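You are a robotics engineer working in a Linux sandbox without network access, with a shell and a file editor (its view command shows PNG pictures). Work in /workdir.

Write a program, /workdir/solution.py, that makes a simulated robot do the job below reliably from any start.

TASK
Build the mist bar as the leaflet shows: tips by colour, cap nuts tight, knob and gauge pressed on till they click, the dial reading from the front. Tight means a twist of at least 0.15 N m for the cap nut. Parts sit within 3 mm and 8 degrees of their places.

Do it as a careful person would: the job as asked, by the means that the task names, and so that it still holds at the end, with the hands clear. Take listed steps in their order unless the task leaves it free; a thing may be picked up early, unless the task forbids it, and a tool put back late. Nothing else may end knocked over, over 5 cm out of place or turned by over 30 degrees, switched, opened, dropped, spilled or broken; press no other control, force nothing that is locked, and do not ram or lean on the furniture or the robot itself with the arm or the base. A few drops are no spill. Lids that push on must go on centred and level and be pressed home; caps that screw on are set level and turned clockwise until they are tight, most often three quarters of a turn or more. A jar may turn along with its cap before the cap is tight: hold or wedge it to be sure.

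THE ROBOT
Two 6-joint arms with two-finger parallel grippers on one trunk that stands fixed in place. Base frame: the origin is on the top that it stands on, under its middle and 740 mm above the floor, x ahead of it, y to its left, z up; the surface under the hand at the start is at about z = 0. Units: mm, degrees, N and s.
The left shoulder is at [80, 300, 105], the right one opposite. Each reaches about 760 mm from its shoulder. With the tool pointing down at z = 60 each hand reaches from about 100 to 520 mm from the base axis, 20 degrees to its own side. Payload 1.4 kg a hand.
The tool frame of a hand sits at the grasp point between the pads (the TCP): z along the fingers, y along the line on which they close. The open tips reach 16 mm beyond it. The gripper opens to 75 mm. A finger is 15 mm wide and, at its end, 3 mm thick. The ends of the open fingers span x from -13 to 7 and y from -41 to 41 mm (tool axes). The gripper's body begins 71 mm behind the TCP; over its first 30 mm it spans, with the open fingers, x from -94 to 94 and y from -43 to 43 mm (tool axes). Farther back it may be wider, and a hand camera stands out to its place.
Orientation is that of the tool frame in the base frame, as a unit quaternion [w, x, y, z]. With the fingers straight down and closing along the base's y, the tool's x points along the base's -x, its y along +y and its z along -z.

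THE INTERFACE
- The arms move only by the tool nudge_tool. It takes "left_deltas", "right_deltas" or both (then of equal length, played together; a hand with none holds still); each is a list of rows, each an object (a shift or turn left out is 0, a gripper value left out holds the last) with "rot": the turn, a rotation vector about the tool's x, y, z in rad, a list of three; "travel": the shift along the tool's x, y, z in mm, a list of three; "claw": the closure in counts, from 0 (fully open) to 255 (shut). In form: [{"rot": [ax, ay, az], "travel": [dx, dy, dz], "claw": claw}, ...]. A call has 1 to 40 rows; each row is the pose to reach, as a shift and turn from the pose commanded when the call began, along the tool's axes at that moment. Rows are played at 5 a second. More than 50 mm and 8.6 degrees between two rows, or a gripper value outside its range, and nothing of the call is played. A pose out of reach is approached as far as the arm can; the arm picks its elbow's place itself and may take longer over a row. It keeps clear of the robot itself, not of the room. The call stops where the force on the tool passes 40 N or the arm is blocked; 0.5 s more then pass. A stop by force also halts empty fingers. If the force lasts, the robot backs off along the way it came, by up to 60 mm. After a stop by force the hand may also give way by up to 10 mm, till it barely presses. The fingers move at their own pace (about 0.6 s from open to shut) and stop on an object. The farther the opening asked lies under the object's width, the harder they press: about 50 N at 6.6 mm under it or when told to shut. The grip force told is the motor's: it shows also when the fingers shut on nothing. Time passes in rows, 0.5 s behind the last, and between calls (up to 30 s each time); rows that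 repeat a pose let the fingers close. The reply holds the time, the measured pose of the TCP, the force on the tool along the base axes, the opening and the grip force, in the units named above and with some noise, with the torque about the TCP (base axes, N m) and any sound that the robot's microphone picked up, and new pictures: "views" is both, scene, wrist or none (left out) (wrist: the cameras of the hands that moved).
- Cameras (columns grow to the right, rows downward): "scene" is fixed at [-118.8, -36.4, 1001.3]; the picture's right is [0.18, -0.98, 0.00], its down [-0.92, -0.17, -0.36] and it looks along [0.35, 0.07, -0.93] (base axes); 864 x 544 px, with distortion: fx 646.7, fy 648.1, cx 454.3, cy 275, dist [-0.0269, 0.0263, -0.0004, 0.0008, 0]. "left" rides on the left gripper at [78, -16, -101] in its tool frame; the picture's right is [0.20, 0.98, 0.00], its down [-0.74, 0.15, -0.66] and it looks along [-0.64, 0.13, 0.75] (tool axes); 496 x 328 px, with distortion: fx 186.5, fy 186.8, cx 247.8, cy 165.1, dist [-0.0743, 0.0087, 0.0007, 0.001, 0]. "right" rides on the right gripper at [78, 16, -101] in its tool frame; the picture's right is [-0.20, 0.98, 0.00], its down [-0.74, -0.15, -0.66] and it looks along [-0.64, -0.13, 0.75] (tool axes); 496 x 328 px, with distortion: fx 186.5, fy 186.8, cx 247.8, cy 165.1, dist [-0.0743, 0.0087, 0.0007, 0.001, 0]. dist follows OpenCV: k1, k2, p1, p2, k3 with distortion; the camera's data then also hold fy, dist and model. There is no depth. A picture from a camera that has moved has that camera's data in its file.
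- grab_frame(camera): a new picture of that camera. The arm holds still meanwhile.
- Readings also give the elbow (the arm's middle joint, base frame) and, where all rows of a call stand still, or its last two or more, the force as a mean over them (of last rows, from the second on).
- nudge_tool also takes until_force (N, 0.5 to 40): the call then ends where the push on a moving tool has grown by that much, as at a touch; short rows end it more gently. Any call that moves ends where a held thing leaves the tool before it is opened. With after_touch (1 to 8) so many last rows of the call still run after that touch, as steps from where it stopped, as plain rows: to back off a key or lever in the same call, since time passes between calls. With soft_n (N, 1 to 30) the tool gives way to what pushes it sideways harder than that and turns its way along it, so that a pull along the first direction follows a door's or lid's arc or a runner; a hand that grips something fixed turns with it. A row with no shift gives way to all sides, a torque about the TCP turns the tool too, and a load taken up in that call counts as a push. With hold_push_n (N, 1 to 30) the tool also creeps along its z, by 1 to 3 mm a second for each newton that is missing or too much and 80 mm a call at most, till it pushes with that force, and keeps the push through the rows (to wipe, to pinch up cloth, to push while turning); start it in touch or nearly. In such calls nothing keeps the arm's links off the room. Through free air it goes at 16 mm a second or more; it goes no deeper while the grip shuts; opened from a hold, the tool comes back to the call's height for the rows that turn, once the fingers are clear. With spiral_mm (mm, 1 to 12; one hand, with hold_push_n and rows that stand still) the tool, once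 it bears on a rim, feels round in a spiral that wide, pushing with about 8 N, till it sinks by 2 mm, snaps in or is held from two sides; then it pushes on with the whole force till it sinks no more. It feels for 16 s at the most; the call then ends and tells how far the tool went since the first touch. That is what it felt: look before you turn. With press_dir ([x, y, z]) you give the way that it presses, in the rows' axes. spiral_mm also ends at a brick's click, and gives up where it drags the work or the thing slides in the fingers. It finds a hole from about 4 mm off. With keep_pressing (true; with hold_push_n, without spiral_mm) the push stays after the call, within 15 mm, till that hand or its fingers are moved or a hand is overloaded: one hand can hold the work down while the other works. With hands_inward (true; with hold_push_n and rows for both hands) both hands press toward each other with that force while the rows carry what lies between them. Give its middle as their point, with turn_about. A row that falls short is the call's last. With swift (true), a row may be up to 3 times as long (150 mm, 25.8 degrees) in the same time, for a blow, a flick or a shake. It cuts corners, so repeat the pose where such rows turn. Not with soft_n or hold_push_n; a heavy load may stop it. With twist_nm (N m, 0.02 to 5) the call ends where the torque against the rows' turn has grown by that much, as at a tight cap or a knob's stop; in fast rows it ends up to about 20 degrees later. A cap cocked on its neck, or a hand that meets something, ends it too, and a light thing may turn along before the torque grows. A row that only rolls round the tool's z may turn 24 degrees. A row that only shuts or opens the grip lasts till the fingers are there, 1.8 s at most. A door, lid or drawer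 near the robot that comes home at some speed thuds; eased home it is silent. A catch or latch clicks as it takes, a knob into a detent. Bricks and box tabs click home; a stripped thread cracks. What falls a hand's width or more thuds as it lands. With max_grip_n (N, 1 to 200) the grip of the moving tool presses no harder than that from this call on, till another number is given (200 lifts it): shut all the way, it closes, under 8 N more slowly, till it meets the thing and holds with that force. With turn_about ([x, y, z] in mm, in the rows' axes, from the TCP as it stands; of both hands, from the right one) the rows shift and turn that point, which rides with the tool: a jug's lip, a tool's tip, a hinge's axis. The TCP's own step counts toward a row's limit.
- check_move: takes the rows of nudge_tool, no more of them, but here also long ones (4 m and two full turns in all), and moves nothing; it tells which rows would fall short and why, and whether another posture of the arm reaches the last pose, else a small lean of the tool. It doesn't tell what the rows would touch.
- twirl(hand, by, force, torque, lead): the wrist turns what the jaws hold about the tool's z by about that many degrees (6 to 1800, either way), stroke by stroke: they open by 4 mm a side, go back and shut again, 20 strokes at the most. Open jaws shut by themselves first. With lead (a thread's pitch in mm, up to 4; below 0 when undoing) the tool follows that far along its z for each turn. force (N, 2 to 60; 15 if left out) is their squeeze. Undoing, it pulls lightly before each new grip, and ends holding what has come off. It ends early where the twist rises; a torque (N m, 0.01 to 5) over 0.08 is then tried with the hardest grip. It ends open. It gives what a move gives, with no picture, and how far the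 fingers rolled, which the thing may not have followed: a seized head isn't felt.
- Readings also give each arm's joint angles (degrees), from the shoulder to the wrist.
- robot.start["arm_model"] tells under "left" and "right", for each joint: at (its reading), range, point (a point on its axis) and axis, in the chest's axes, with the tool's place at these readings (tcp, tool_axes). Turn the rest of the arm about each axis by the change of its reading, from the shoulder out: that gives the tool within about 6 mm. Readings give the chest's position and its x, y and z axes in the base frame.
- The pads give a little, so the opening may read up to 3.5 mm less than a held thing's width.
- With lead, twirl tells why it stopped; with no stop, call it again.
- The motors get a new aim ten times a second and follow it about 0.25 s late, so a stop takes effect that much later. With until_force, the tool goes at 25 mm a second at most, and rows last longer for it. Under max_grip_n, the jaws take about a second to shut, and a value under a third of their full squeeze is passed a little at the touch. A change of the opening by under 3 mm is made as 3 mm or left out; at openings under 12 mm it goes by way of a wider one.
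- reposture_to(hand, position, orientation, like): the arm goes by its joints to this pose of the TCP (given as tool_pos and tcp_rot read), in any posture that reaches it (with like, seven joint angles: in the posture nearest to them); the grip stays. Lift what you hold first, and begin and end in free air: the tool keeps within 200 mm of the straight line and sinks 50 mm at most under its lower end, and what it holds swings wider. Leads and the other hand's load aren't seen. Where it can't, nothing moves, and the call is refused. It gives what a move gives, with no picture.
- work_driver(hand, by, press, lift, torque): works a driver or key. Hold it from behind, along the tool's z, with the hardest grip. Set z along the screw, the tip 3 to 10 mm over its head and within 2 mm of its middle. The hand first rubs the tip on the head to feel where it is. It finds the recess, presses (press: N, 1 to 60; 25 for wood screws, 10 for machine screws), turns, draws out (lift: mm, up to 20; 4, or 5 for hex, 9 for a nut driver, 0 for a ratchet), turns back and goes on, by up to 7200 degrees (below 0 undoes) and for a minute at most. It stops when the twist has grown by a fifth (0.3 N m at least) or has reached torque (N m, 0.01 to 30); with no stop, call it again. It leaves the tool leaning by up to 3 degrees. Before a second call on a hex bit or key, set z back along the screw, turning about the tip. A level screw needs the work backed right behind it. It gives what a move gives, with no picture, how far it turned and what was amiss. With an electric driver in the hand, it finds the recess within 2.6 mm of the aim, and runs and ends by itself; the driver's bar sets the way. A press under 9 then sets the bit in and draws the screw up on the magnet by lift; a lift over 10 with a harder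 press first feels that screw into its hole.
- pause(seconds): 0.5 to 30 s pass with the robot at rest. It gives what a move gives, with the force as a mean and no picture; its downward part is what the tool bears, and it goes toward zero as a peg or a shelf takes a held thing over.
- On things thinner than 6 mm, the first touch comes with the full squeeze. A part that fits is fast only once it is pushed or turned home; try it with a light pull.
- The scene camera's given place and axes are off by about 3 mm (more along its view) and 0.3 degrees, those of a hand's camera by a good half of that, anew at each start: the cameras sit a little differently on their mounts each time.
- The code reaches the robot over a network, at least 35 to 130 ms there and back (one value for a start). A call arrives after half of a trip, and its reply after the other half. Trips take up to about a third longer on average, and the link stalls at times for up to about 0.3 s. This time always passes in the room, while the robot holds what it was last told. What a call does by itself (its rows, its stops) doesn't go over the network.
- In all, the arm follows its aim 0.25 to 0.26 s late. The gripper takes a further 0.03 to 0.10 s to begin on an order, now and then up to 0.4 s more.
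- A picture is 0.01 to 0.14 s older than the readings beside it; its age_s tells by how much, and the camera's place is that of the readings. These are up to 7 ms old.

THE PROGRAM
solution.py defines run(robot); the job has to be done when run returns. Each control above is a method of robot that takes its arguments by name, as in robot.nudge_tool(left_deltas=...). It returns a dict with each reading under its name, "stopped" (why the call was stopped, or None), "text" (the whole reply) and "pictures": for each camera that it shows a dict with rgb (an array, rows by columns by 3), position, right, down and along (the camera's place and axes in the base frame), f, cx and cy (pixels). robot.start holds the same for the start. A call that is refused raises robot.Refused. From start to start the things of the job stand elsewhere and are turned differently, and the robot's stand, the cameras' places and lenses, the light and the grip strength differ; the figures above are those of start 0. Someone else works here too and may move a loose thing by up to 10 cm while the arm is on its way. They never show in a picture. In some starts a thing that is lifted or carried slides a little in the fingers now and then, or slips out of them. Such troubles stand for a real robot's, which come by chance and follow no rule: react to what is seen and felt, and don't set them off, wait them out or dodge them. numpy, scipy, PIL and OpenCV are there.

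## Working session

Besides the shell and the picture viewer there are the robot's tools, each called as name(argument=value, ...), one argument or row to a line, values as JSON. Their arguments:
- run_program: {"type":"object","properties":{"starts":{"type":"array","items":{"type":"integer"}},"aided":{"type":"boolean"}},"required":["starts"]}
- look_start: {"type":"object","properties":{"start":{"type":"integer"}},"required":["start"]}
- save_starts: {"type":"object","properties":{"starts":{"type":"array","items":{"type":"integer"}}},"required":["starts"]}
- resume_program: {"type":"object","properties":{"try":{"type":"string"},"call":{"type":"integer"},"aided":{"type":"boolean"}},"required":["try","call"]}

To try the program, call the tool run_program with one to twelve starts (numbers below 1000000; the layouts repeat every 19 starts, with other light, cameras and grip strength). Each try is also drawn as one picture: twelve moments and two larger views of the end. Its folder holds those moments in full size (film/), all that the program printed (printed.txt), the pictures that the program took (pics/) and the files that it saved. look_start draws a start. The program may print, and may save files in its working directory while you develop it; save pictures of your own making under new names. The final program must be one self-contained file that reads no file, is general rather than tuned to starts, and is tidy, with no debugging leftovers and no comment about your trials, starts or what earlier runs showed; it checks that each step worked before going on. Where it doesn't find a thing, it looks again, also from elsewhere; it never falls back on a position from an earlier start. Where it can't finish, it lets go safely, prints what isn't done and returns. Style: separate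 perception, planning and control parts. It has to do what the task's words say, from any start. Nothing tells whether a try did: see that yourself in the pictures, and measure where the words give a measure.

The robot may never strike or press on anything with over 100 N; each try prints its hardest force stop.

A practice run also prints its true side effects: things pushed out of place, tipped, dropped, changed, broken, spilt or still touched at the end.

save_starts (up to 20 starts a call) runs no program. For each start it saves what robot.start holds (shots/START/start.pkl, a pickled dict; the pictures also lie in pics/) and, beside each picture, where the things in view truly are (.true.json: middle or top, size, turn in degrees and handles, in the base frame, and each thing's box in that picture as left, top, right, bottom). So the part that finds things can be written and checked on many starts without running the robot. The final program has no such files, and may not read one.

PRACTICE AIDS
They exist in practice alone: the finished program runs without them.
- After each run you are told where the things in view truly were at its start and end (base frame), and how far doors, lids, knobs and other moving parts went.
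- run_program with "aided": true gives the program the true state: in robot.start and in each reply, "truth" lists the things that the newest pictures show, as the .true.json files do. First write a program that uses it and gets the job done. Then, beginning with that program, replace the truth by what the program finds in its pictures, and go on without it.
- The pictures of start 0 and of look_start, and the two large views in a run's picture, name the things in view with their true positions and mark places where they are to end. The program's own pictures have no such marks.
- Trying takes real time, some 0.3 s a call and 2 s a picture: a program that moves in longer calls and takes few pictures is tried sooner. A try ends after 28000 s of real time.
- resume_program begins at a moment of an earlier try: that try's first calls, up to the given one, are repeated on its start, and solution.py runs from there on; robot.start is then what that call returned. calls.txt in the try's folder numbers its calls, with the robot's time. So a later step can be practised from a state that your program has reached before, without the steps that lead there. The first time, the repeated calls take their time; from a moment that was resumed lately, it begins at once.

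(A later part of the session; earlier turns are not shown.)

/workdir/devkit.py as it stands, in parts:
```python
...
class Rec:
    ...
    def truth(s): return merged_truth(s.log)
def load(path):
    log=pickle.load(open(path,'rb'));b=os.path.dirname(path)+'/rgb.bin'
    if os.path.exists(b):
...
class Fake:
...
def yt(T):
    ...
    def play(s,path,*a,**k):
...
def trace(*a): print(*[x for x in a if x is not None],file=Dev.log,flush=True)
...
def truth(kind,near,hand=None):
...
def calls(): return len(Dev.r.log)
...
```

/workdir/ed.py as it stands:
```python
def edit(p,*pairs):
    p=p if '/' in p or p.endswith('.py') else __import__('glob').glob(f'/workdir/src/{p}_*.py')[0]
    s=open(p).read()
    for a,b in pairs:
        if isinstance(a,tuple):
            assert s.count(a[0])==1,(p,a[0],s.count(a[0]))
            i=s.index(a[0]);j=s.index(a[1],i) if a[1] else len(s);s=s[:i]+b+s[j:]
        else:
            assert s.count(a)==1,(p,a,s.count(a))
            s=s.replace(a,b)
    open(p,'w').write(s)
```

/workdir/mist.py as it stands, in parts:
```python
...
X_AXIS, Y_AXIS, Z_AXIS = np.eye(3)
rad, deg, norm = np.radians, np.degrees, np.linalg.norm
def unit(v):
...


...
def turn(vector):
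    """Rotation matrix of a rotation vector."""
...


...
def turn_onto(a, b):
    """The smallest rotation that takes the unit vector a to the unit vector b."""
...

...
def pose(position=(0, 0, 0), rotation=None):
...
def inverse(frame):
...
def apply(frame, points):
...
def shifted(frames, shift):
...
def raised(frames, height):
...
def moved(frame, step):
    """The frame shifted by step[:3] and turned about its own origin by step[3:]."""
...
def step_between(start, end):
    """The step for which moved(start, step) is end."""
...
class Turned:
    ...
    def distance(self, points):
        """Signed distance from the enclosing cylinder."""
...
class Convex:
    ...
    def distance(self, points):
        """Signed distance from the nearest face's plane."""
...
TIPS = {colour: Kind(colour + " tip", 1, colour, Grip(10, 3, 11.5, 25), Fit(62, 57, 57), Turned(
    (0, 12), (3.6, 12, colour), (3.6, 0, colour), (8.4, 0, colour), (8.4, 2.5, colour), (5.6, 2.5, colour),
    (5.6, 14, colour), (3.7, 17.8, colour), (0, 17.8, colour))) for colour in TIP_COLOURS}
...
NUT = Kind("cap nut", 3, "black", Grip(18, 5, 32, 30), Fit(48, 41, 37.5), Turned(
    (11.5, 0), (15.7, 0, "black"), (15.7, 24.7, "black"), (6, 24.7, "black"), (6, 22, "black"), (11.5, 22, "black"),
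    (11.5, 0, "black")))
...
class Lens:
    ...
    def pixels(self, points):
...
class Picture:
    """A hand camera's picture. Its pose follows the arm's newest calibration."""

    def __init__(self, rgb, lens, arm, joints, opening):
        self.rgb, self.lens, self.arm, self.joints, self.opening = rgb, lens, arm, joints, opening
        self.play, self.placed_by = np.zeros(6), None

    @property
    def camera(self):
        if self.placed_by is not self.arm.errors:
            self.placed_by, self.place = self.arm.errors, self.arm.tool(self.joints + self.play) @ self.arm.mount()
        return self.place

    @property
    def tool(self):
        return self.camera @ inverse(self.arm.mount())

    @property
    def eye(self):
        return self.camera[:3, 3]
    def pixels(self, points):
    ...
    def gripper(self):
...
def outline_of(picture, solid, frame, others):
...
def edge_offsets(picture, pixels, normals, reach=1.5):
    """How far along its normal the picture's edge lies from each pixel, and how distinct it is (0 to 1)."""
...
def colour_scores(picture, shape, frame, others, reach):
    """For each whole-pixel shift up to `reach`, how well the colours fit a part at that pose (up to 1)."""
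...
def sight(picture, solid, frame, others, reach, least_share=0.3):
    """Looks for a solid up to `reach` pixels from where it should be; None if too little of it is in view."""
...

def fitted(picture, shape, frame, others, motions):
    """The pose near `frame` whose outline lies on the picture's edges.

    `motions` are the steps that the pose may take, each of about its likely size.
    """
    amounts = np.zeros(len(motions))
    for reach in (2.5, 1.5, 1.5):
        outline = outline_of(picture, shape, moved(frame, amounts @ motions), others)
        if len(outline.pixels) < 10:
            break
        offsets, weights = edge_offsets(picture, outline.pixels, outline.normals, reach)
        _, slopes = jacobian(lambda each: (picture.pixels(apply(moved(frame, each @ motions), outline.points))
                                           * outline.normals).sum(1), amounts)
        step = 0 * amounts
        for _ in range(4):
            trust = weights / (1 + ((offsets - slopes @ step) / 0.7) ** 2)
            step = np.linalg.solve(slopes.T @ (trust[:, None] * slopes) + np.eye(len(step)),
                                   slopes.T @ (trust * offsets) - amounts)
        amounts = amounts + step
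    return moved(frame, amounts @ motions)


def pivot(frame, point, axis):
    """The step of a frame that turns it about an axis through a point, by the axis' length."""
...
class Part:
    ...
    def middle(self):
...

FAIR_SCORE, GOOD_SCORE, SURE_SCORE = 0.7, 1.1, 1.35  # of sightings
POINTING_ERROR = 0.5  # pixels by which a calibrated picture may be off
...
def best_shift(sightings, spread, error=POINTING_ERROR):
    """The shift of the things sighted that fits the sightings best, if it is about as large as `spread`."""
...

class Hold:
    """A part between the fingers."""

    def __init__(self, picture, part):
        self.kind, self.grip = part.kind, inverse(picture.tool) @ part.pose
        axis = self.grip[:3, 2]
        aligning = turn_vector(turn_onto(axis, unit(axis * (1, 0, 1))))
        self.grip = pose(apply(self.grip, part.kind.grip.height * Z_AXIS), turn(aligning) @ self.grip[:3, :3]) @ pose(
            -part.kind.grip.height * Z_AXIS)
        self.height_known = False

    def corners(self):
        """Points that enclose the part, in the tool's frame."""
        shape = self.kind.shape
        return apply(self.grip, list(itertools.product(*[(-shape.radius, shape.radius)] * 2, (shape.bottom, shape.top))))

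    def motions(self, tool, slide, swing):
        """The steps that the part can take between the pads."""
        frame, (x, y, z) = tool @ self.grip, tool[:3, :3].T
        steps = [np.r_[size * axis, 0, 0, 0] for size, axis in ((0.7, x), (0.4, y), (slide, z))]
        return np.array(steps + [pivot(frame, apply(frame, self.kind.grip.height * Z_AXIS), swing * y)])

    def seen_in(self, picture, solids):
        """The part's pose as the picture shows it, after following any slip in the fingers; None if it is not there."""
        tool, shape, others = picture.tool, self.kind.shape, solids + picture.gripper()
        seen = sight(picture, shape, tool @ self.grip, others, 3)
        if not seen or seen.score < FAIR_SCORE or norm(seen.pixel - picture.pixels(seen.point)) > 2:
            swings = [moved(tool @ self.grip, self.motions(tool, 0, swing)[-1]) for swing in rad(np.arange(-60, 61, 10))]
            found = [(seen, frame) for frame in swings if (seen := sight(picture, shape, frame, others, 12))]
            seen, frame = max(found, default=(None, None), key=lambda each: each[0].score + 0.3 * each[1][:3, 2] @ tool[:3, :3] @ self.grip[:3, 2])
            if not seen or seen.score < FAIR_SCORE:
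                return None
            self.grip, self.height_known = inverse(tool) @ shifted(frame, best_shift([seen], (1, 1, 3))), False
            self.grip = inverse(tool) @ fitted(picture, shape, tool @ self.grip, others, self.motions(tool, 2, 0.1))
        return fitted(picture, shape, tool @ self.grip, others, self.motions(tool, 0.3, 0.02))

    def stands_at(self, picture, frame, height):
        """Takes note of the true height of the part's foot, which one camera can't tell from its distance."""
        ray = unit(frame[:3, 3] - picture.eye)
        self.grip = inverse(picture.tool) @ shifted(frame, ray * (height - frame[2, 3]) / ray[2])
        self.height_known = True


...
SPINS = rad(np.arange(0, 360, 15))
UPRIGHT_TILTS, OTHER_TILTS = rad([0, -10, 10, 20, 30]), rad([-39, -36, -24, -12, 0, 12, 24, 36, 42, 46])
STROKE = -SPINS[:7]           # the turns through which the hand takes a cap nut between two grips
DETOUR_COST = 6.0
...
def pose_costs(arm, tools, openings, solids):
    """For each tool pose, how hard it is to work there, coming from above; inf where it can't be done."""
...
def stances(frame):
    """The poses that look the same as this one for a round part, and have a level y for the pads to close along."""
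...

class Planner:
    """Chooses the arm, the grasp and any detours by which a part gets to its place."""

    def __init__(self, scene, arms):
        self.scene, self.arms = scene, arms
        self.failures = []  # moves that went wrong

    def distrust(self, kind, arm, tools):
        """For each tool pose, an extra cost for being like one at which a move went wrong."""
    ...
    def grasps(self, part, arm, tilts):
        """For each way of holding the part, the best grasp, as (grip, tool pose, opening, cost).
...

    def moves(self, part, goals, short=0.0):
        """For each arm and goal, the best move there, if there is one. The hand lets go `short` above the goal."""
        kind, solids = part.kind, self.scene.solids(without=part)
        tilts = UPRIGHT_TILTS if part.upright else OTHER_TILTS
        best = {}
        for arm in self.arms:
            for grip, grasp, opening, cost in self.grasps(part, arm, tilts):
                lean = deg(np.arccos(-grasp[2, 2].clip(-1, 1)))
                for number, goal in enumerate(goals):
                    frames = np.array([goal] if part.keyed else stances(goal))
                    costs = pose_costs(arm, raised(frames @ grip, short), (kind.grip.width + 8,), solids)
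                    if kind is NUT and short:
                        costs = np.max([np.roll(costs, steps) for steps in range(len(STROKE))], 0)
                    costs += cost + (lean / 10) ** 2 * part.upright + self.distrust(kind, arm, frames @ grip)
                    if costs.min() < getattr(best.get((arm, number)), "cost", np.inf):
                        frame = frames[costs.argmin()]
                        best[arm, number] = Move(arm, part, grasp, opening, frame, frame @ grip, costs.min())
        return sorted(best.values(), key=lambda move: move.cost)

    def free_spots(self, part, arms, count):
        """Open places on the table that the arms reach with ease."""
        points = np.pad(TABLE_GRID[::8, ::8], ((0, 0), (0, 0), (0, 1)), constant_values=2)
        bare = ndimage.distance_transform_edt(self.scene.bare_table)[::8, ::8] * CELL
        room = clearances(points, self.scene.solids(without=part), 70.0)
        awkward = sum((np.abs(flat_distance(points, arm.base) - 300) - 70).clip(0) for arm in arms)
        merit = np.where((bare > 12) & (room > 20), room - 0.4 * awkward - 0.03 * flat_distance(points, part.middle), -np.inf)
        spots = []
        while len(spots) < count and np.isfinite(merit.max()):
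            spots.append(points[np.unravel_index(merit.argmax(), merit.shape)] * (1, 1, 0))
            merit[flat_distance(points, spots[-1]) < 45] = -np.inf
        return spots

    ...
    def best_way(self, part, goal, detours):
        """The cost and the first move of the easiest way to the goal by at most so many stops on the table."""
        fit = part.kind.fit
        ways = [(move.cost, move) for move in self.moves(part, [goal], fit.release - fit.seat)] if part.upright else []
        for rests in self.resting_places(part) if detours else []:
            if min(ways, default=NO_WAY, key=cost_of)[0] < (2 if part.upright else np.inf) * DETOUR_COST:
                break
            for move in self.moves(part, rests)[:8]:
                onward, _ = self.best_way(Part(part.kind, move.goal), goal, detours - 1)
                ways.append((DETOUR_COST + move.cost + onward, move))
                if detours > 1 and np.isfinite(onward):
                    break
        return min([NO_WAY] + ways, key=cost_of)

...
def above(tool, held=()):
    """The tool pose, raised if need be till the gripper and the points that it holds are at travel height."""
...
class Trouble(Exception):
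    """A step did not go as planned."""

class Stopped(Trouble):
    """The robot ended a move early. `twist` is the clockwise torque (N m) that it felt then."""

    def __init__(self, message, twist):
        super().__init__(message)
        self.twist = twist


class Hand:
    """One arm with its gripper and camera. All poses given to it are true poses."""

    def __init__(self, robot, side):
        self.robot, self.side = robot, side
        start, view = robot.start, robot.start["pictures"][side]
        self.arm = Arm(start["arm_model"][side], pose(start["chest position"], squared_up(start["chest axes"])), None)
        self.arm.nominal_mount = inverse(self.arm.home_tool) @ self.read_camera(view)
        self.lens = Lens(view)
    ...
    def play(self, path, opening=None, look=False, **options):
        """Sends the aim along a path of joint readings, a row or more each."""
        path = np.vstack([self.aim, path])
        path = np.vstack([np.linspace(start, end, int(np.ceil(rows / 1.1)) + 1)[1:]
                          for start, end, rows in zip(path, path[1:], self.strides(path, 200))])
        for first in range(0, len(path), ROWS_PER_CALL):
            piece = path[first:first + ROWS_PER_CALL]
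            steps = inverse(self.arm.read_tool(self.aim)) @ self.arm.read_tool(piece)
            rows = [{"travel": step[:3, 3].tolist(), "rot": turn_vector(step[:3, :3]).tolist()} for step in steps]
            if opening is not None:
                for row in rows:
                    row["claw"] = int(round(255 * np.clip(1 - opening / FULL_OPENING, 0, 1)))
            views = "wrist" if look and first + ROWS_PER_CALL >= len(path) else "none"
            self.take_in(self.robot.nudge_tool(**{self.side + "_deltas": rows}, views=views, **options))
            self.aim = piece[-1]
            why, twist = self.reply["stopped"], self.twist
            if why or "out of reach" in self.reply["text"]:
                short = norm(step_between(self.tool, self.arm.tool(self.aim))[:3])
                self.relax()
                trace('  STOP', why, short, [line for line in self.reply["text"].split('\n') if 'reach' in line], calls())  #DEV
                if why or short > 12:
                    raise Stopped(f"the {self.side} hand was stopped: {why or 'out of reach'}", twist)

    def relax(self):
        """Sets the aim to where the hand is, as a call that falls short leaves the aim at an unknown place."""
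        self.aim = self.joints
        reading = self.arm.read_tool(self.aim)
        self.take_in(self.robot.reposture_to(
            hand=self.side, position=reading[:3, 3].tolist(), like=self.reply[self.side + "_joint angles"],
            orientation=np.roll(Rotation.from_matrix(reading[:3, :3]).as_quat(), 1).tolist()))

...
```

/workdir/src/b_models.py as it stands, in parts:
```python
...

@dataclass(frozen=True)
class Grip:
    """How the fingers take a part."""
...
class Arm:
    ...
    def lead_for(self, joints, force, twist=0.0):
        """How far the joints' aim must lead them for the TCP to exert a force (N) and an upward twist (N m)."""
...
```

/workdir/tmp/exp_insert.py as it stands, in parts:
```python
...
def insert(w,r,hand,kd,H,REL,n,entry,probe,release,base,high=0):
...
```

View /workdir/start0/pics/000_scene.png

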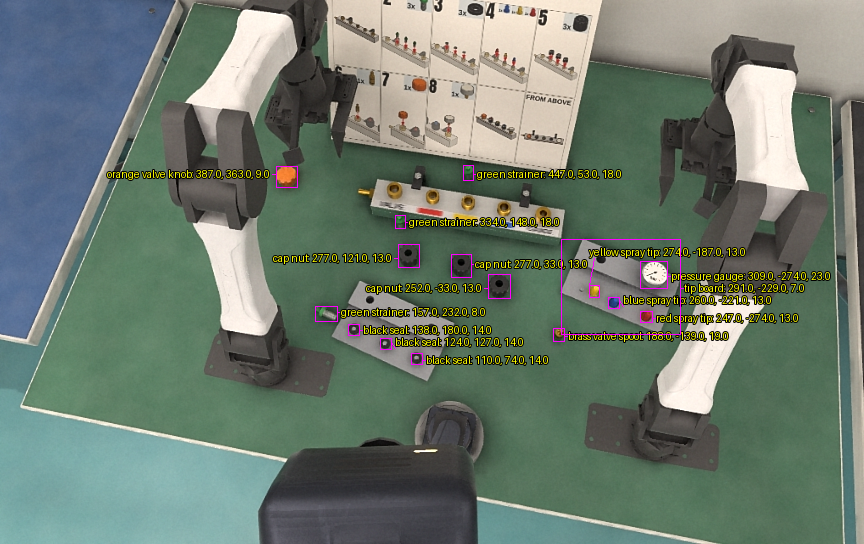

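```bash
cd /workdir; for s in 0 1 2 3 4 5; do echo "== $s"; grep -v -E "stroke|seen_on|TIGHT|torque grew|hover|rim z|peck|depth|floor|take tries" runs/024_start$s/log.txt | cut -c1-150 | grep -E "TROUBLE|STOP|no move|put down|home\? None|Error" | head -20; done; sed -n '/red tip/,$p' runs/024_start5/log.txt | cut -c1-170 | head -60
```

```text
== 0
  put down 1.5 [0. 0. 1.] T(-0.5 3.3 0.6) t0 z0-36
no move red tip [(array([284.68,   9.72,   6.65]), array([-0.73, -0.65, -0.24]))]
no move red tip [(array([285.4 ,   9.62,   6.65]), array([-0.72, -0.65, -0.24]))]
no move red tip [(array([284.  ,   9.15,   6.65]), array([-0.72, -0.66, -0.24]))]
no move red tip [(array([285.33,  10.31,   6.65]), array([-0.68, -0.7 , -0.24]))]
no move red tip [(array([285.55,   9.58,   6.65]), array([-0.66, -0.71, -0.24]))]
TROUBLE the cap nut does not get tight 573
TROUBLE the cap nut does not get tight 713
  STOP 3.9720792460642245 [] 808
TROUBLE the knob does not click 826
  put down 1.83 [0. 0. 1.] T(1.8 -1.0 0.3) t0 z0-18
TROUBLE the knob has slipped out of the fingers 1004
no move knob []
no move knob []
no move knob []
no move knob []
== 1
TROUBLE the cap nut does not get tight 404
TROUBLE the cap nut does not get tight 544
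TROUBLE the cap nut does not get tight 682
  STOP 5.921768086975806 [] 793
TROUBLE the knob does not click 859
  put down 1.8 [0. 0. 1.] T(2.0 0.6 0.2) t0 z0-18
== 2
TROUBLE the cap nut does not get tight 383
TROUBLE the cap nut does not get tight 518
TROUBLE the cap nut does not get tight 656
TROUBLE the knob does not click 736
  put down 1.81 [0. 0. 1.] T(2.5 0.2 0.3) t0 z0-18
TROUBLE the knob does not click 805
  put down 1.75 [ 0.  0. -1.] T(3.6 0.9 0.3) t0 z0-18
TROUBLE the knob does not click 918
  put down 1.83 [0. 0. 1.] T(2.6 1.3 0.3) t0 z0-18
TROUBLE the knob does not go in 1132
  put down 1.78 [0. 0. 1.] T(1.5 1.6 0.2) t0 z0-18
== 3
TROUBLE the cap nut does not get tight 399
TROUBLE the cap nut does not get tight 532
TROUBLE the cap nut does not get tight 666
== 4
no move yellow tip [(array([332.84, -60.75,   6.65]), array([ 0.73, -0.64, -0.24]))]
no move yellow tip [(array([332.84, -60.65,   6.65]), array([ 0.72, -0.65, -0.24]))]
no move yellow tip [(array([333.57, -59.11,   6.65]), array([ 0.71, -0.66, -0.24]))]
no move yellow tip [(array([333.1 , -60.69,   6.65]), array([ 0.73, -0.64, -0.24]))]
no move yellow tip [(array([332.51, -60.76,   6.65]), array([ 0.74, -0.63, -0.24]))]
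TROUBLE the cap nut does not get tight 538
TROUBLE the cap nut is not where it was 545
TROUBLE the cap nut does not get tight 711
  put down 0.97 [-0.81 -0.59  0.  ] T(1.6 -1.4 0.1) t90 z-2-16
  put down 1.6 [0. 0. 1.] T(1.5 -0.5 -0.0) t0 z0-38
TROUBLE the knob does not click 845
  put down 1.77 [0. 0. 1.] T(0.2 -0.5 0.2) t0 z0-18
TROUBLE the knob does not click 912
  put down 1.81 [0. 0. 1.] T(0.6 -0.7 0.2) t0 z0-18
TROUBLE the knob does not click 979
  put down 1.8 [0. 0. 1.] T(1.0 -0.3 0.2) t0 z0-18
TROUBLE the knob does not click 1051
  put down 1.76 [0. 0. 1.] T(0.7 0.1 0.2) t0 z0-18
TROUBLE the knob does not click 1127
  put down 1.83 [0. 0. 1.] T(0.2 -0.9 0.2) t0 z0-18
== 5
  STOP stopped in row 7 (left hand): the force on the tool passed its limit at 40 N (the readings are from after the stop); the commanded pose is now 
TROUBLE the left hand was stopped: stopped in row 7 (left hand): the force on the tool passed its limit at 40 N (the readings are from after the stop)
  STOP stopped in row 17 (left hand): the held thing left the tool; the commanded pose is now the measured one 3.9807282134431614 [] 171
TROUBLE the fingers did not close on the seal 209
no move seal []
TROUBLE the seal is not where it was 269
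TROUBLE the fingers did not close on the seal 310
TROUBLE the fingers did not close on the seal 347
no move red tip [(array([404.78,  12.72,   6.65]), array([-0.47, -0.85, -0.24]))]
no move red tip []
no move red tip [(array([354.06, -13.06,  39.65]), array([ 0.96,  0.15, -0.24]))]
no move red tip []
no move red tip [(array([403.46,  16.3 ,   6.65]), array([-0.5 , -0.83, -0.24]))]
  STOP 5.001864331229538 [] 611
TROUBLE the cap nut does not get tight 761
TROUBLE the spool does not go in 937
  put down 1.26 [0. 0. 1.] T(0.2 1.6 0.0) t0 z0-38
TROUBLE the gauge does not click 1166
  put down 1.45 [0. 0. 1.] T(1.2 0.2 0.3) t0 z0-38
red tip 1 right -60/10 45/10 cost 6.8 [ 190.65 -349.29   12.9 ] -> [375.89  -1.56  57.  ] call 375
  floor 7.0 err 0.4 [-1.3, 1.5, 6.1]
  take tries 5 miss [-1.46  0.97  0.29]
  closed 9.9 mid [ 0.07 -0.31 14.93] T(1.0 0.6 -0.3) t3 z4-23
   hover 7 (-1.6 -0.4 -3.4) lean 5 T(1.0 2.0 -0.3) t4 z64-84
   rim z 0.0 then (-2.6 1.3 -0.0) T(0.5 1.6 0.1) t5 z61-81
   hover 7 (-3.9 3.4 -1.0) lean 8 T(0.5 1.2 0.2) t7 z61-82
  peck (-5.2 4.9 0.6) [-9.3, -7.1, -1.7]
   rim z 0.6 then (-4.7 4.7 0.0) T(1.1 1.2 -0.8) t7 z60-81
   hover 7 (-18.7 2.9 0.5) lean 27 T(0.8 0.7 5.6) t10 z64-86
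  peck (-18.6 5.1 8.9) [-0.4, -0.1, 0.2]
  sunk 0 (-18.6 5.1 8.9) tips 65.3 T(0.7 -0.2 5.0) t10 z55-77
   seen_on [(0, 0.46, -0.03, np.float64(-5.9)), (4, 0.31, -0.03, np.float64(-5.5)), (9, 0.2, -0.04, np.float64(-5.0)), (15, 0.08, 0.02, np.float64(4.4))]
  home? T? yaw 143
no move red tip [(array([404.78,  12.72,   6.65]), array([-0.47, -0.85, -0.24]))]
no move red tip []
no move red tip [(array([354.06, -13.06,  39.65]), array([ 0.96,  0.15, -0.24]))]
no move red tip []
no move red tip [(array([403.46,  16.3 ,   6.65]), array([-0.5 , -0.83, -0.24]))]
yellow tip 2 right -15/10 30/10 cost 3.0 [ 200.91 -263.9    12.9 ] -> [376.   -61.56  57.  ] call 576
  floor 7.0 err 0.7 [-3.1, -1.5, 6.9]
  take tries 5 miss [-4.2   0.28 -0.35]
  closed 9.8 mid [ 0.4   0.09 14.67] T(1.1 1.4 -0.6) t0 z4-22
   hover 7 (-2.4 -2.8 -1.9) lean 28 T(2.1 1.6 6.3) t13 z67-90
   rim z 5.3 then (-0.7 -0.1 -0.1) T(4.5 1.6 1.0) t14 z60-83
   hover 7 (-8.9 0.5 -0.9) lean 29 T(3.6 1.0 1.3) t14 z61-84
  STOP 5.001864331229538 [] 611
  peck (-9.6 2.3 2.1) [2.0, 1.2, 0.3]
   hover 6 (0.5 0.3 -1.5) lean 29 T(4.4 1.9 1.7) t15 z61-84
  peck (-0.8 0.3 3.4) [-7.4, -4.6, -2.2]
  sunk 2 (-1.0 0.1 3.5) tips 66.9 T(5.4 0.2 2.4) t14 z56-79
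   seen_on [(0, 0.69, 0.87, np.float64(-0.8)), (4, 0.68, 0.86, np.float64(-4.7)), (9, 0.34, 0.69, np.float64(-8.4)), (15, 0.07, 0.48, np.float64(-4.0))]
  home? -0.8 T(-0.6 1.7 0.1) t0 z57-75 yaw -124
cap nut 2 right 45/10 75/10 cost 1.3 [274.5  -63.75  12.35] -> [376.   -61.56  37.5 ] call 629
  take tries 5 miss [ 0.57 -0.53 -0.06]
  closed 31.0 mid [ 0.97 -0.08 17.17] T(2.0 0.7 0.6) t0 z0-25
  depth (-0.8 0.3 6.6)
  stroke 0 [373.76 -60.7   70.2 ] -14/12 [-1.5, -1.3, 1.5] [-0.06, -0.09, 0.02] T(-0.5 1.2 2.0) t0 z43-68 yaw -138 
  depth (-0.9 0.4 6.8)
  stroke 1 [370.75 -59.9   67.49] -14/12 [-5.2, -1.7, 0.0] [-0.18, -0.04, -0.01] T(-0.5 1.2 2.0) t0 z42-67 yaw 134 
  stroke 2 [371.24 -59.89  68.49] -14/12 [-0.6, -0.4, 0.3] [-0.05, -0.05, 0.06] T(-0.5 1.2 1.0) t0 z42-67 yaw 45 
  stroke 3 [372.24 -60.    69.31] -14/12 [0.2, 1.7, 1.5] [-0.1, -0.09, 0.08] T(-0.5 1.2 1.0) t0 z42-67 yaw -43 
  stroke 4 [371.75 -60.1   68.9 ] -14/12 [-0.5, 0.5, 2.7] [-0.11, 0.06, 0.03] T(-0.5 1.2 1.0) t0 z41-66 yaw -132 
  stroke 5 [372.11 -60.1   68.82] -14/12 [-0.7, 0.0, 0.8] [0.13, -0.06, 0.05] T(-0.5 1.2 0.0) t0 z41-66 yaw 139 
  stroke 6 [371.35 -59.88  68.44] -14/12 [-6.9, -6.1, 0.0] [0.56, -0.18, 0.13] T(-0.5 1.2 0.0) t0 z40-65 yaw 50 
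  stroke 7 [371.77 -60.    68.37] -14/12 [-3.8, -1.6, -0.5] [0.0, -0.13, 0.02] T(-0.5 1.2 0.0) t0 z40-65 yaw -40 
  stroke 8 [372.14 -59.99  67.97] -14/12 [2.7, 1.8, 2.4] [-0.14, 0.11, 0.12] T(-0.5 1.2 -1.0) t0 z40-65 yaw -128 
  stroke 9 [371.45 -59.9   68.09] -14/12 [0.8, 2.1, 0.7] [-0.17, 0.06, 0.08] T(-0.5 1.2 -1.0) t0 z39-64 yaw 142 
  stroke 10 [371.22 -59.81  68.23] -14/12 [-2.9, -2.9, 0.1] [-0.26, -0.1, 0.05] T(-0.5 1.2 -2.0) t0 z39-64 yaw 54 
  stroke 11 [371.08 -59.61  69.  ] -14/11 [1.4, 1.9, 2.2] [-0.27, -0.01, 0.06] T(-0.5 1.2 -2.0) t0 z39-64 yaw -33 
  STOP stopped in row 10 (right hand): the torque grew by the amount asked; the commanded pose is now the measured one 3.886184015932005 [] 707
  TIGHT 12 the right hand was stopped: stopped in row 10 (right hand): the torque grew by the amount asked; the commanded pose is now the measured one -0.07 T(0.4 1.3 -2.
  stroke 12 [372.63 -62.28  68.79] 27/12 [0.4, 0.8, 0.8] [0.05, 0.09, -0.01] T(0.4 1.3 -2.0) t0 z38-63 yaw -80 
  STOP stopped in row 4 (right hand): the torque grew by the amount asked; the commanded pose is now the measured one 6.154288705842467 [] 714
  TIGHT 13 the right hand was stopped: stopped in row 4 (right hand): the torque grew by the amount asked; the commanded pose is now the measured one -0.03 T(1.1 0.7 -2.0
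  stroke 13 [373.83 -64.49  70.16] 67/12 [-0.5, 0.1, 0.0] [-0.02, 0.04, -0.03] T(1.1 0.7 -2.0) t0 z38-63 yaw -89 
  STOP stopped in row 3 (right hand): the torque grew by the amount asked; the commanded pose is now the measured one 6.2677802880351265 [] 721
  TIGHT 14 the right hand was stopped: stopped in row 3 (right hand): the torque grew by the amount asked; the commanded pose is now the measured one -0.12 T(1.2 0.6 -2.0
  stroke 14 [374.27 -65.19  70.18] 73/12 [0.7, -0.5, 1.0] [0.19, 0.27, 0.0] T(1.2 0.6 -2.0) t0 z38-63 yaw -90 
  STOP stopped in row 4 (right hand): the torque grew by the amount asked; the commanded pose is now the measured one 6.676857491200304 [] 728
```

```bash
cd /workdir; cat x8.py; cat x4.py; cat u6.py; ls tmp | head -50; du -sh runs; df -h . | tail -1
```

```text
from devkit import *
D=sum((pickle.load(open(f'tmp/sw{a}.pkl','rb')) for a in 'ab'),[])
for name in dict.fromkeys(d[0] for d in D):
    A=np.array([d[4] for d in D if d[0]==name]);print(name,len(A),'true: sub,edge,col',np.percentile(A[:,0,:3],[2,50],0).T.round(2).tolist())
    for lab,w in (('sub',(1,0,0)),('edge',(0,1,0)),('col',(0,0,1)),('sub+col',(1,0,1)),('all',(.5,.5,1))):
        S=A[...,:3]@w;far=np.abs(A[:,1:,3])>8
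        fa=np.where(far,S[:,1:],-9).max(1)-S[:,0];gain=(S[:,:1]-S[:,[3,6]]).ravel()
        print('   %-8s false gain max %.2f p95 %.2f | gain at 15: p10 %.2f p50 %.2f'%(lab,fa.max(),np.percentile(fa,95),*np.percentile(gain,[10,50])))
import sys
from devkit import *
for k in range(6):
    for j,H in enumerate(holds(f'024_start{k}')):
        g=H['seq'][0][1]['grip'];s=[x for x in H['seq'] if x[2]]
        d=[t['tilt']-round(deg(angle_between((p.tool@g)[:3,2],Z_AXIS))) for p,n,t in s]
        e=[np.array(t['centre'])-apply(p.tool@g,H['kind'].shape.middle) for p,n,t in s]
        if np.abs(d[:8]).max()>3 or norm(np.diff(e[1:5],axis=0),axis=1).max(initial=0)>4.5: print(k,j,H['kind'].name,H['note']['side'][0],s[0][0].call,d[:9],np.round(e[:4]).astype(int).tolist())
from u3 import *
def scene_of(k):
    log,hands,pics=L(k)
    sc=Scene([h.arm for h in hands.values()]);sc.calibrate(pics);sc.find_fixtures(pics);sc.find_parts(pics);sc.refine_calibration(pics)
    return log,hands,pics,sc
if __name__=='__main__':
  for k in map(int,sys.argv[1:]):
    t0=time.time();log,hands,pics,sc=scene_of(k);T=merged_truth(log);out=[];E=[]
    for kd in KINDS:
        if sc.missing(kd): out.append('MISSING '+kd.name)
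    for f in sc.loose:
        tr=[t for t in T if NAME.get(t['name']) is f.kind]
        t=min(tr,key=lambda t:norm(f.middle-t['centre']));e=f.middle-t['centre'];E.append(e)
        lean=deg(np.arccos(f.axis[2].clip(-1,1)))
        if norm(e+(1,0,0))>2.2 or f.score<1.15 or lean>5 or t['tilt']: out.append('%s %.2f (%.1f %.1f %.1f)'%(f.kind.name,f.score,*e)+(' L%.0f/%d'%(lean,t['tilt']) if lean>5 or t['tilt'] else ''))
    print(k,'%.0fs'%(time.time()-t0),np.mean(E,0),np.std(E,0),' | '.join(out),flush=True)
    pickle.dump(dict(errors={s:h.arm.errors for s,h in hands.items()},bar=sc.bar.pose,leaf=sc.leaflet.pose,boards=[(b.pose,BOARD_LAYOUTS.index(b.layout)) for b in sc.boards],parts=[(KINDS.index(p.kind),p.pose) for p in sc.loose],bare=sc.bare_table,start={a:b for a,b in log[0][2].items()}),open(f'tmp/scene{k}.pkl','wb'))
a.png
a.txt
aims0.pkl
aims1.pkl
all0.pkl
all1.pkl
all15.pkl
all5.pkl
b.png
b.txt
cols.pkl
exp_insert.py
m.png
m0.png
m1.png
m2.png
mist024.py
poses.pkl
scene0.pkl
scene1.pkl
scene10.pkl
scene11.pkl
scene12.pkl
scene13.pkl
scene14.pkl
scene15.pkl
scene16.pkl
scene17.pkl
scene18.pkl
scene2.pkl
scene3.pkl
scene4.pkl
scene5.pkl
scene6.pkl
scene7.pkl
scene8.pkl
scene9.pkl
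swa.pkl
swb.pkl
6.1G	runs
/dev/vda        252G  7.8G   74G  10% /
```

```bash
cd /workdir; cat x7.py; cat u3.py | head -20; grep -n -A14 "^knob" runs/024_start2/log.txt | cut -c1-160 | head -50; grep -n -A14 "^spool" runs/024_start4/log.txt | cut -c1-160 | tail -32
```

```text
import sys,time
from devkit import *
from collections import defaultdict
def match(p,shape,fr,others):
    o=outline_of(p,shape,fr,others)
    if len(o.pixels)<10: return 0,0,0
    off,w=edge_offsets(p,o.pixels,o.normals)
    return (w*np.exp(-(off/.6)**2/2)).mean(),float(edge_scores(p,o,0)[0,0]),float(colour_scores(p,shape,fr,others,0)[0,0])
out=[]
for k in map(int,sys.argv[2:]):
    for j,H in enumerate(holds(f'024_start{k}')):
        kind=H['kind'];p0,n0,t0=H['seq'][0]
        if not t0 or t0['tilt']>4 or len(H['seq'])<4: continue
        hold=Hold(p0,located(Part(kind,H['note']['part']),[p0],H['scene'].fixed_solids(),4))
        p=H['seq'][1][0];hold.grip=inverse(p.tool)@fitted(p,kind.shape,p.tool@hold.grip,p.gripper(),hold.motions(p.tool,1.5,1e-4))
        for i,(p,n,t) in enumerate(H['seq'][1:10]):
            fr=p.tool@hold.grip
            if not t or abs(t['tilt']-deg(angle_between(fr[:3,2],Z_AXIS)))>4 or i in(4,6,7): continue
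            oth=H['scene'].solids()+p.gripper();row=[]
            for sw in (0,-30,-20,-15,-10,10,15,20,30):
                f=moved(fr,hold.motions(p.tool,0,rad(sw))[-1])
                f=fitted(p,kind.shape,f,oth,hold.motions(p.tool,.7,.02));row.append((*match(p,kind.shape,f,oth),deg(step_between(fr,f)[3:]@p.tool[:3,1]),*(apply(inverse(p.tool),f[:3,3])-hold.grip[:3,3])))
            out.append((kind.name,k,j,i,np.array(row)))
pickle.dump(out,open(f'tmp/sw{sys.argv[1]}.pkl','wb'))
from u2 import *
BGR={'table':(70,110,60),'grey':(170,160,160),'white':(255,255,255),'black':(0,0,0),'steel':(110,100,100),'green':(0,255,0),'orange':(0,130,255),'red':(0,0,255),'blue':(255,60,0),'yellow':(0,255,255),'brass':(20,140,170)}
C=np.array([BGR[c] for c in COLOURS],'f4')
def tv_image(v): return (v@C+(1-v.sum(-1,keepdims=True))*np.array([120,0,120])).clip(0,255).astype('u1')[::-1,::-1]
if __name__=='__main__':
    ims=[]
    for k in sys.argv[1:]:
        log,hands,pics=L(k);bar,*_=cal(pics)
        t=time.time()
        for h in(4,15,24): ims.append(tv_image(top_view(pics,h,bar.solids())))
        print(time.time()-t)
    mont(ims[0::3]+ims[1::3]+ims[2::3],len(ims)//3,'tmp/m.png')
239:knob 0 left 15/0 -30/0 cost 0.3 [399.47 327.65   8.75] -> [325.36 164.78  48.  ] call 688
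240-  floor 5.0 err -0.7 [-1.2, 0.9, 3.9]
241-  take tries 5 miss [-0.41  0.41 -0.79]
242-  closed 32.9 mid [ 1.24  0.6  11.99] T(3.0 2.2 0.9) t1 z0-19
243-   hover 1 (-0.2 -3.3 -2.0) lean 3 T(1.9 -0.5 -0.7) t3 z60-80
244-   rim z -1.2 then (-3.8 -2.3 -0.3) T(1.6 0.5 0.5) t3 z59-79
245-   hover 2 (-0.9 0.3 -3.2) lean 19 T(0.5 -0.3 0.5) t4 z62-83
246-  peck (-1.3 1.3 0.1) [-0.6, 0.7, 4.5]
247-   rim z 0.1 then (-1.1 1.4 -0.3) T(0.2 0.8 0.4) t5 z58-80
248-   hover 3 (0.5 -0.0 -1.7) lean 18 T(1.3 0.3 0.0) t6 z59-81
249-  peck (0.8 1.0 -1.2) [-6.0, 3.0, 2.7]
250-   rim z -1.2 then (0.6 0.6 -0.4) T(1.3 1.0 1.3) t7 z58-81
251-   hover 2 (-0.8 0.3 -2.8) lean 18 T(0.5 -0.1 0.9) t7 z60-83
252-  peck (-1.1 1.4 0.3) [-1.3, 0.3, 2.8]
253-   rim z 0.3 then (-0.8 1.5 -0.3) T(0.2 -0.3 0.4) t8 z58-81
--
263:knob 0 left 0/0 -30/0 cost 1.3 [399.98 289.36   8.75] -> [325.36 164.78  48.  ] call 771
264-  floor 5.0 err -1.0 [-5.0, 0.1, 2.1]
265-  take tries 2 miss [-0.   -0.16  0.25]
266-  closed 32.9 mid [-1.11  0.84 12.53] T(3.5 1.6 3.2) t1 z1-20
267-   hover 3 (-1.3 -3.2 -1.5) lean 3 T(-0.1 -0.9 1.8) t2 z62-82
268-   rim z 1.3 then (-0.1 -2.4 0.1) T(0.1 -0.6 0.3) t3 z59-79
269-   hover 7 (-0.9 -0.3 -1.8) lean 6 T(-1.5 -0.9 -0.5) t5 z59-81
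270-  peck (0.3 0.6 6.7) [-6.5, 3.2, -2.1]
271-TROUBLE the knob does not click 805
272-  put down 1.75 [ 0.  0. -1.] T(3.6 0.9 0.3) t0 z0-18
273-   seen_on [(0, -0.03, 0.15, np.float64(2.7))]
274-  home? T? yaw 51
275:knob 0 left 0/0 -30/0 cost 1.3 [415.92 256.38   8.75] -> [325.36 164.78  48.  ] call 838
276-  floor 5.0 err -1.1 [-3.3, 0.8, 2.1]
277-  take tries 4 miss [-0.99  0.36 -0.14]
278-  closed 33.1 mid [ 0.72 -0.06 11.  ] T(3.0 0.5 1.4) t0 z0-18
279-   hover 4 (-0.3 -3.1 -1.9) lean 3 T(0.5 0.2 -0.6) t3 z60-80
280-   rim z -0.3 then (-1.0 -3.3 0.2) T(-0.4 0.1 0.4) t4 z59-79
281-   hover 3 (-0.2 -0.5 -2.9) lean 22 T(0.6 0.9 -0.0) t5 z60-81
282-  peck (-1.4 0.1 -0.8) [-2.1, 1.4, 5.5]
283-   rim z -0.8 then (-1.8 -0.0 -0.3) T(-1.2 1.3 0.5) t5 z59-80
284-   hover 2 (0.0 0.3 -1.4) lean 20 T(-0.4 1.3 0.3) t6 z59-81
285-  peck (-0.2 1.0 0.2) [-0.6, 0.8, 4.3]
286-   rim z 0.2 then (0.2 1.1 -0.2) T(0.2 1.2 0.5) t7 z58-81
287-   hover 2 (-0.2 0.1 -1.7) lean 19 T(0.7 0.9 0.0) t7 z59-82
288-  peck (0.1 1.0 -0.9) [-2.1, 2.2, 2.9]
289-   rim z -0.9 then (-0.1 0.9 -0.3) T(0.4 1.7 0.4) t8 z58-81
--
314:knob 0 left 30/0 -30/0 cost 3.3 [396.86 291.91   8.75] -> [325.36 164.78  48.  ] call 955
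315-  floor 5.0 err -1.0 [-6.4, 0.8, 3.3]
316-  take tries 5 miss [-0.49  1.25  0.26]
317-  closed 32.7 mid [ 1.16  0.61 11.55] T(2.3 1.4 1.2) t0 z0-18
318-   hover 3 (-1.2 -3.4 -2.3) lean 32 T(1.6 0.5 -0.8) t2 z60-79
319-   rim z -2.3 then (-3.0 -4.0 -0.2) T(1.2 -0.5 1.3) t3 z59-79
194:spool 0 right 9/-12 45/-12 cost 8.5 [ 175.67 -228.9     6.9 ] -> [237.44 -18.56   6.9 ] call 715
195-  floor 1.9 err 1.9 [0.6, -1.1, 6.8]
196-  take tries 2 miss [-0.36 -0.19 -0.4 ]
197-  closed 13.0 mid [-1.8  -0.59 10.84] T(1.7 0.0 -1.8) t90 z-2-16
198-  put down 0.97 [-0.81 -0.59  0.  ] T(1.6 -1.4 0.1) t90 z-2-16
199:spool 0 right 36/46 -15/-44 cost 4.8 [224.35 -29.58   6.9 ] -> [176. -32.   0.] call 732
200-  floor 1.9 err 0.6 [-2.8, -4.9, 8.0]
201-  take tries 4 miss [-0.2  -0.44 -0.44]
202-  closed 12.8 mid [-0.38  0.5  13.96] T(5.5 3.4 -0.5) t90 z-2-16
203-  put down 1.6 [0. 0. 1.] T(1.5 -0.5 -0.0) t0 z0-38
204:spool 0 left -75/0 -90/0 cost 1.3 [174.51 -32.45  19.  ] -> [376.27  64.29  22.  ] call 751
205-  take tries 5 miss [-1.82 -0.16  1.42]
206-  closed 12.8 mid [-0.36  0.21 11.97] T(1.1 1.6 -0.0) t0 z0-38
207-   hover 4 (-0.4 -5.6 -2.0) lean 1 T(-1.6 -1.1 2.0) t1 z52-90
208-   rim z 2.6 then (1.6 -5.6 0.1) T(-0.5 -0.1 0.1) t2 z48-86
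209-   hover 7 (0.3 -1.3 -1.8) lean 4 T(-0.0 -0.6 -0.7) t2 z49-87
210-  peck (0.7 -2.4 0.0) [-1.6, 0.6, 3.3]
211-   rim z 0.0 then (5.7 -3.6 3.0) T(-0.0 -0.9 3.3) t2 z48-86
212-   hover 6 (0.2 -5.2 -1.6) lean 31 T(0.7 0.9 15.1) t1 z62-101
213-   rim z 7.5 then (5.6 -7.0 -0.2) T(4.0 1.9 7.5) t2 z53-92
214-   hover 7 (-0.1 -2.7 -2.3) lean 34 T(4.0 2.3 7.9) t5 z54-94
215-  peck (1.4 -4.2 5.3) [3.0, -3.1, 2.1]
216-  sunk 2 (1.2 -5.6 6.5) tips 60.1 T(4.5 1.5 10.4) t4 z47-86
217-   seen_on [(0, 0.32, 0.64, np.float64(-5.2)), (4, 0.16, 0.7, np.float64(-5.8)), (9, 0.06, 0.72, np.float64(-5.2)), (15, 0.04, 0.68, np.float64(-5.3))]
218-  home? -5.2 T? yaw 155
```

```bash
cd /workdir; git add -A src *.py *.sh >/dev/null 2>&1; git commit -qm "before handling rework" ; cat > /tmp/e1.py <<'EOF'
import sys; sys.path.insert(0,'/workdir')
from ed import edit
edit('c',
("def fitted(picture, shape, frame, others, motions):",
'''def match(picture, shape, frame, others):
    """How well a part at exactly this pose explains the picture's edges and colours (up to 2)."""
    outline = outline_of(picture, shape, frame, others)
    if len(outline.pixels) < 10:
        return 0.0
    offsets, weights = edge_offsets(picture, outline.pixels, outline.normals)
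    return (weights * np.exp(-(offsets / 0.6) ** 2 / 2)).mean() + colour_scores(picture, shape, frame, others, 0)[0, 0]


def fitted(picture, shape, frame, others, motions):'''))
edit('e',
(("class Hold:",None),
'''class Hold:
    """A part between the fingers. Its `frame` is its pose in the tool's frame."""

    SWINGS = rad([-45, -30, -20, -13, -7, 7, 13, 20, 30, 45])

    def __init__(self, picture, part):
        self.kind, self.height_known = part.kind, False
        frame, pinch = inverse(picture.tool) @ part.pose, part.kind.grip.height * Z_AXIS
        axis = unit(frame[:3, 2] * (1, 0, 1))  # the pads square it up
        rotation = turn_onto(frame[:3, 2], axis) @ frame[:3, :3] if part.keyed else np.c_[np.cross(Y_AXIS, axis), Y_AXIS, axis]
        self.frame = pose(apply(frame, pinch), rotation) @ pose(-pinch)

    def corners(self):
        """Points that enclose the part, in the tool's frame."""
        shape = self.kind.shape
        return apply(self.frame, list(itertools.product(*[(-shape.radius, shape.radius)] * 2, (shape.bottom, shape.top))))

    def swing(self, tool, frame, angle):
        """The step by which the part swings about the line between the pads."""
        return pivot(frame, apply(frame, self.kind.grip.height * Z_AXIS), angle * tool[:3, 1])

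    def fit(self, picture, frame, others, slide, swing):
        """The pose near `frame` that the picture shows, if the part may slide and swing by about so much."""
        tool = picture.tool
        shifts = np.c_[np.diag([0.7, 0.4, slide]) @ tool[:3, :3].T, np.zeros((3, 3))]
        return fitted(picture, self.kind.shape, frame, others, np.vstack([shifts, self.swing(tool, frame, swing)]))

    def follow_slip(self, picture, solids):
        """Takes note of any slide or swing in the fingers. Tells whether the picture shows the part."""
        tool, shape, others = picture.tool, self.kind.shape, solids + picture.gripper()

        def reading(angle, reach):
            frame = moved(tool @ self.frame, self.swing(tool, tool @ self.frame, angle))
            seen = sight(picture, shape, frame, others, reach) if reach else None
            if seen:
                frame = shifted(frame, best_shift([seen], (1, 1, 2)))
            frame = self.fit(picture, frame, others, 0.7, 0.02 if angle else 1e-4)
            doubt = (0.2 if self.kind in TIPS.values() else 0.12) * bool(angle) + 0.01 * reach
            return match(picture, shape, frame, others) - doubt, frame

        readings = [reading(0, 0), reading(0, 4)] + [reading(angle, 0) for angle in self.SWINGS]
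        if max(readings, key=score_of)[0] < FAIR_SCORE:
            readings += [reading(angle, 12) for angle in (0, *self.SWINGS)]
        score, frame = max(readings, key=score_of)
        step = step_between(tool @ self.frame, frame)
        trace('   slip? %.2f/%.2f' % (readings[0][0], score), step[:3] @ tool[:3, :3], '%.0f' % deg(step[3:] @ tool[:3, 1]), truth(self.kind, apply(frame, shape.middle)))  #DEV
        if score < POOR_SCORE:
            return False
        self.frame = inverse(tool) @ frame
        self.height_known &= norm(step[:3]) < 1.5 and norm(step[3:]) < 0.05
        return True

    def seen_in(self, picture, solids):
        """The part's pose as the picture shows it; None if it is not there."""
        others = solids + picture.gripper()
        seen = sight(picture, self.kind.shape, picture.tool @ self.frame, others, 3)
        in_place = seen and seen.score > FAIR_SCORE and norm(seen.pixel - picture.pixels(seen.point)) < 2
        if in_place or self.follow_slip(picture, solids):
            return self.fit(picture, picture.tool @ self.frame, others, 0.3, 0.02)
        return None

    def stands_at(self, picture, frame, height):
        """Takes note of the true height of the part's foot, which one camera can't tell from its distance."""
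        ray = unit(frame[:3, 3] - picture.eye)
        foot = frame[:3, 3] + ray * (height - frame[2, 3]) / ray[2]
        self.frame = pose(apply(inverse(picture.tool), foot), self.frame[:3, :3])
        self.height_known = True
'''),
("FAIR_SCORE, GOOD_SCORE, SURE_SCORE = 0.7, 1.1, 1.35  # of sightings","POOR_SCORE, FAIR_SCORE, GOOD_SCORE, SURE_SCORE = 0.45, 0.7, 1.1, 1.35  # of sightings\nscore_of = itemgetter(0)"))
edit('f',
(("@dataclass\nclass Move:","class Planner:"),
'''def leanings(shape, frame):
    """The frame of a standing part, and leaning ones from which the part settles there, each with a cost."""
    lean = 0.5 * np.arctan2(shape.profile[shape.profile[:, 1] < shape.bottom + 0.1, 0].max(), shape.middle[2])
    return [(raised(frame @ pose(rotation=turn(angle * Y_AXIS)), shape.radius * np.sin(abs(angle))), 3.0 * bool(angle))
            for angle in (0, -lean, lean)]


@dataclass
class Move:
    """One hand takes a part and brings it to another pose."""
    arm: Arm
    part: Part
    grasp: np.ndarray     # the tool's pose when it takes the part
    opening: float        # of the fingers as they come down
    goal: np.ndarray      # the part's pose at the end
    release: np.ndarray   # the tool's pose there
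    cost: float


def is_on_table(goal):
    return goal[2, 3] < 21


'''),
(("    def moves(self, part, goals","    def free_spots("),
'''    def release(self, part, arm, grip, goal):
        """The cost and the tool's pose of the best way to hold a part at a goal, which is a port or the table."""
        kind, solids = part.kind, self.scene.solids(without=part)
        options = [(frame, 0.0) for frame in ([goal] if part.keyed and not is_on_table(goal) else stances(goal))]
        if is_on_table(goal) and goal[2, 2] > 0.95 and not part.upright:
            options = [option for frame, _ in options for option in leanings(kind.shape, frame)]
        frames, extras = map(np.array, zip(*options))
        tools, short = frames @ grip, 0 if is_on_table(goal) else kind.fit.release - kind.fit.seat
        costs = pose_costs(arm, raised(tools, short), (kind.grip.width + 8,), solids)
        if kind is NUT and short:
            costs = np.max([np.roll(costs, -steps) for steps in range(len(STROKE))], 0)
        costs += extras + self.distrust(kind, arm, tools)
        return costs.min(), tools[costs.argmin()]

    def moves(self, part, goals):
        """For each arm and goal, the best move there, if there is one."""
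        best = {}
        for arm in self.arms:
            for grip, grasp, opening, cost in self.grasps(part, arm, UPRIGHT_TILTS if part.upright else OTHER_TILTS):
                cost += (deg(np.arccos(-grasp[2, 2].clip(-1, 1))) / 10) ** 2 * part.upright
                for number, goal in enumerate(goals):
                    more, release = self.release(part, arm, grip, goal)
                    if cost + more < getattr(best.get((arm, number)), "cost", np.inf):
                        best[arm, number] = Move(arm, part, grasp, opening, goal, release, cost + more)
        return sorted(best.values(), key=lambda move: move.cost)

'''),
("""        fit = part.kind.fit
        ways = [(move.cost, move) for move in self.moves(part, [goal], fit.release - fit.seat)] if part.upright else []
""","""        ways = [(move.cost, move) for move in self.moves(part, [goal])] if part.upright else []
"""),
("STROKE = -SPINS[:7]           # the turns through which the hand takes a cap nut between two grips",
 "STROKE = SPINS[:7]            # the turns through which the hand goes back between two grips of a cap nut"))
edit('g',
(("class Stopped(Trouble):","class Hand:"),'''class Stopped(Trouble):
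    """The robot ended a move early."""


'''),
(("            why, twist = self.reply","    def relax(self):"),
'''            if self.reply["stopped"]:
                trace('  STOP', self.reply["stopped"][:90], calls())  #DEV
                self.aim = self.joints
                raise Stopped(f"the {self.side} hand was {self.reply['stopped']}")
            if "out of reach" in self.reply["text"]:
                short = norm(step_between(self.tool, self.arm.tool(self.aim))[:3])
                trace('  REACH', short, [line for line in self.reply["text"].split('\\n') if 'reach' in line], calls())  #DEV
                self.relax()
                if short > 12:
                    raise Trouble(f"the {self.side} hand does not reach far enough")

'''),
('''        """Sets the aim to where the hand is, as a call that falls short leaves the aim at an unknown place."""''',
 '''        """Sets the robot's aim to where the hand is. A call that stops or falls short leaves it a little off."""'''),
('''    @property
    def twist(self):
        """The torque (N m) with which the hand turns clockwise, seen from above."""
        return self.reply[self.side + "_ft_torque"][2]
''','''    def twist(self, torque):
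        """Turns clockwise, seen from above, by at most 24 degrees. Tells whether it met this torque (N m)."""
        for _ in range(6):
            self.play([self.joints + self.arm.lead_for(self.joints, 0 * Z_AXIS, -2 * torque)] * 3)
            trace('   twist', self.reply[self.side + "_ft_torque"][2], yt(self.tool))  #DEV
            if self.reply[self.side + "_ft_torque"][2] > torque:
                return True
        return False
'''))
EOF
python3 /tmp/e1.py; python3 - <<'EOF'
import sys; sys.path.insert(0,'/workdir')
from devkit import *
for s in range(6):
    log=load(f'/workdir/runs/024_start{s}/log.pkl')
    for i,(n,k,o) in enumerate(log):
        if 'out of reach' in o.get('text',''):
            print(s,i,n,k,[l for l in o['text'].split('\n')][:2], o[k['hand']+'_joint angles'])
EOF
```

```text
0 806 nudge_tool {'views': 'wrist', 'hand': 'left'} ['time_s: 1692.7', 'left_tool_pos: [394.0, 172.2, 76.7]'] [14.7, 42.7, 0.0, 61.6, 88.7, 77.8, 5.2]
1 791 nudge_tool {'views': 'wrist', 'hand': 'left'} ['time_s: 1395.0', 'left_tool_pos: [397.6, 72.7, 79.7]'] [20.6, 47.7, 0.0, 55.6, 88.2, 67.5, 48.3]
5 609 nudge_tool {'views': 'wrist', 'hand': 'right'} ['time_s: 1597.2', 'left_tool_pos: [232.7, 363.6, 139.7]'] [32.2, 47.3, 0.0, 47.9, 88.3, 83.0, 3.3]bash: git: command not found
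```

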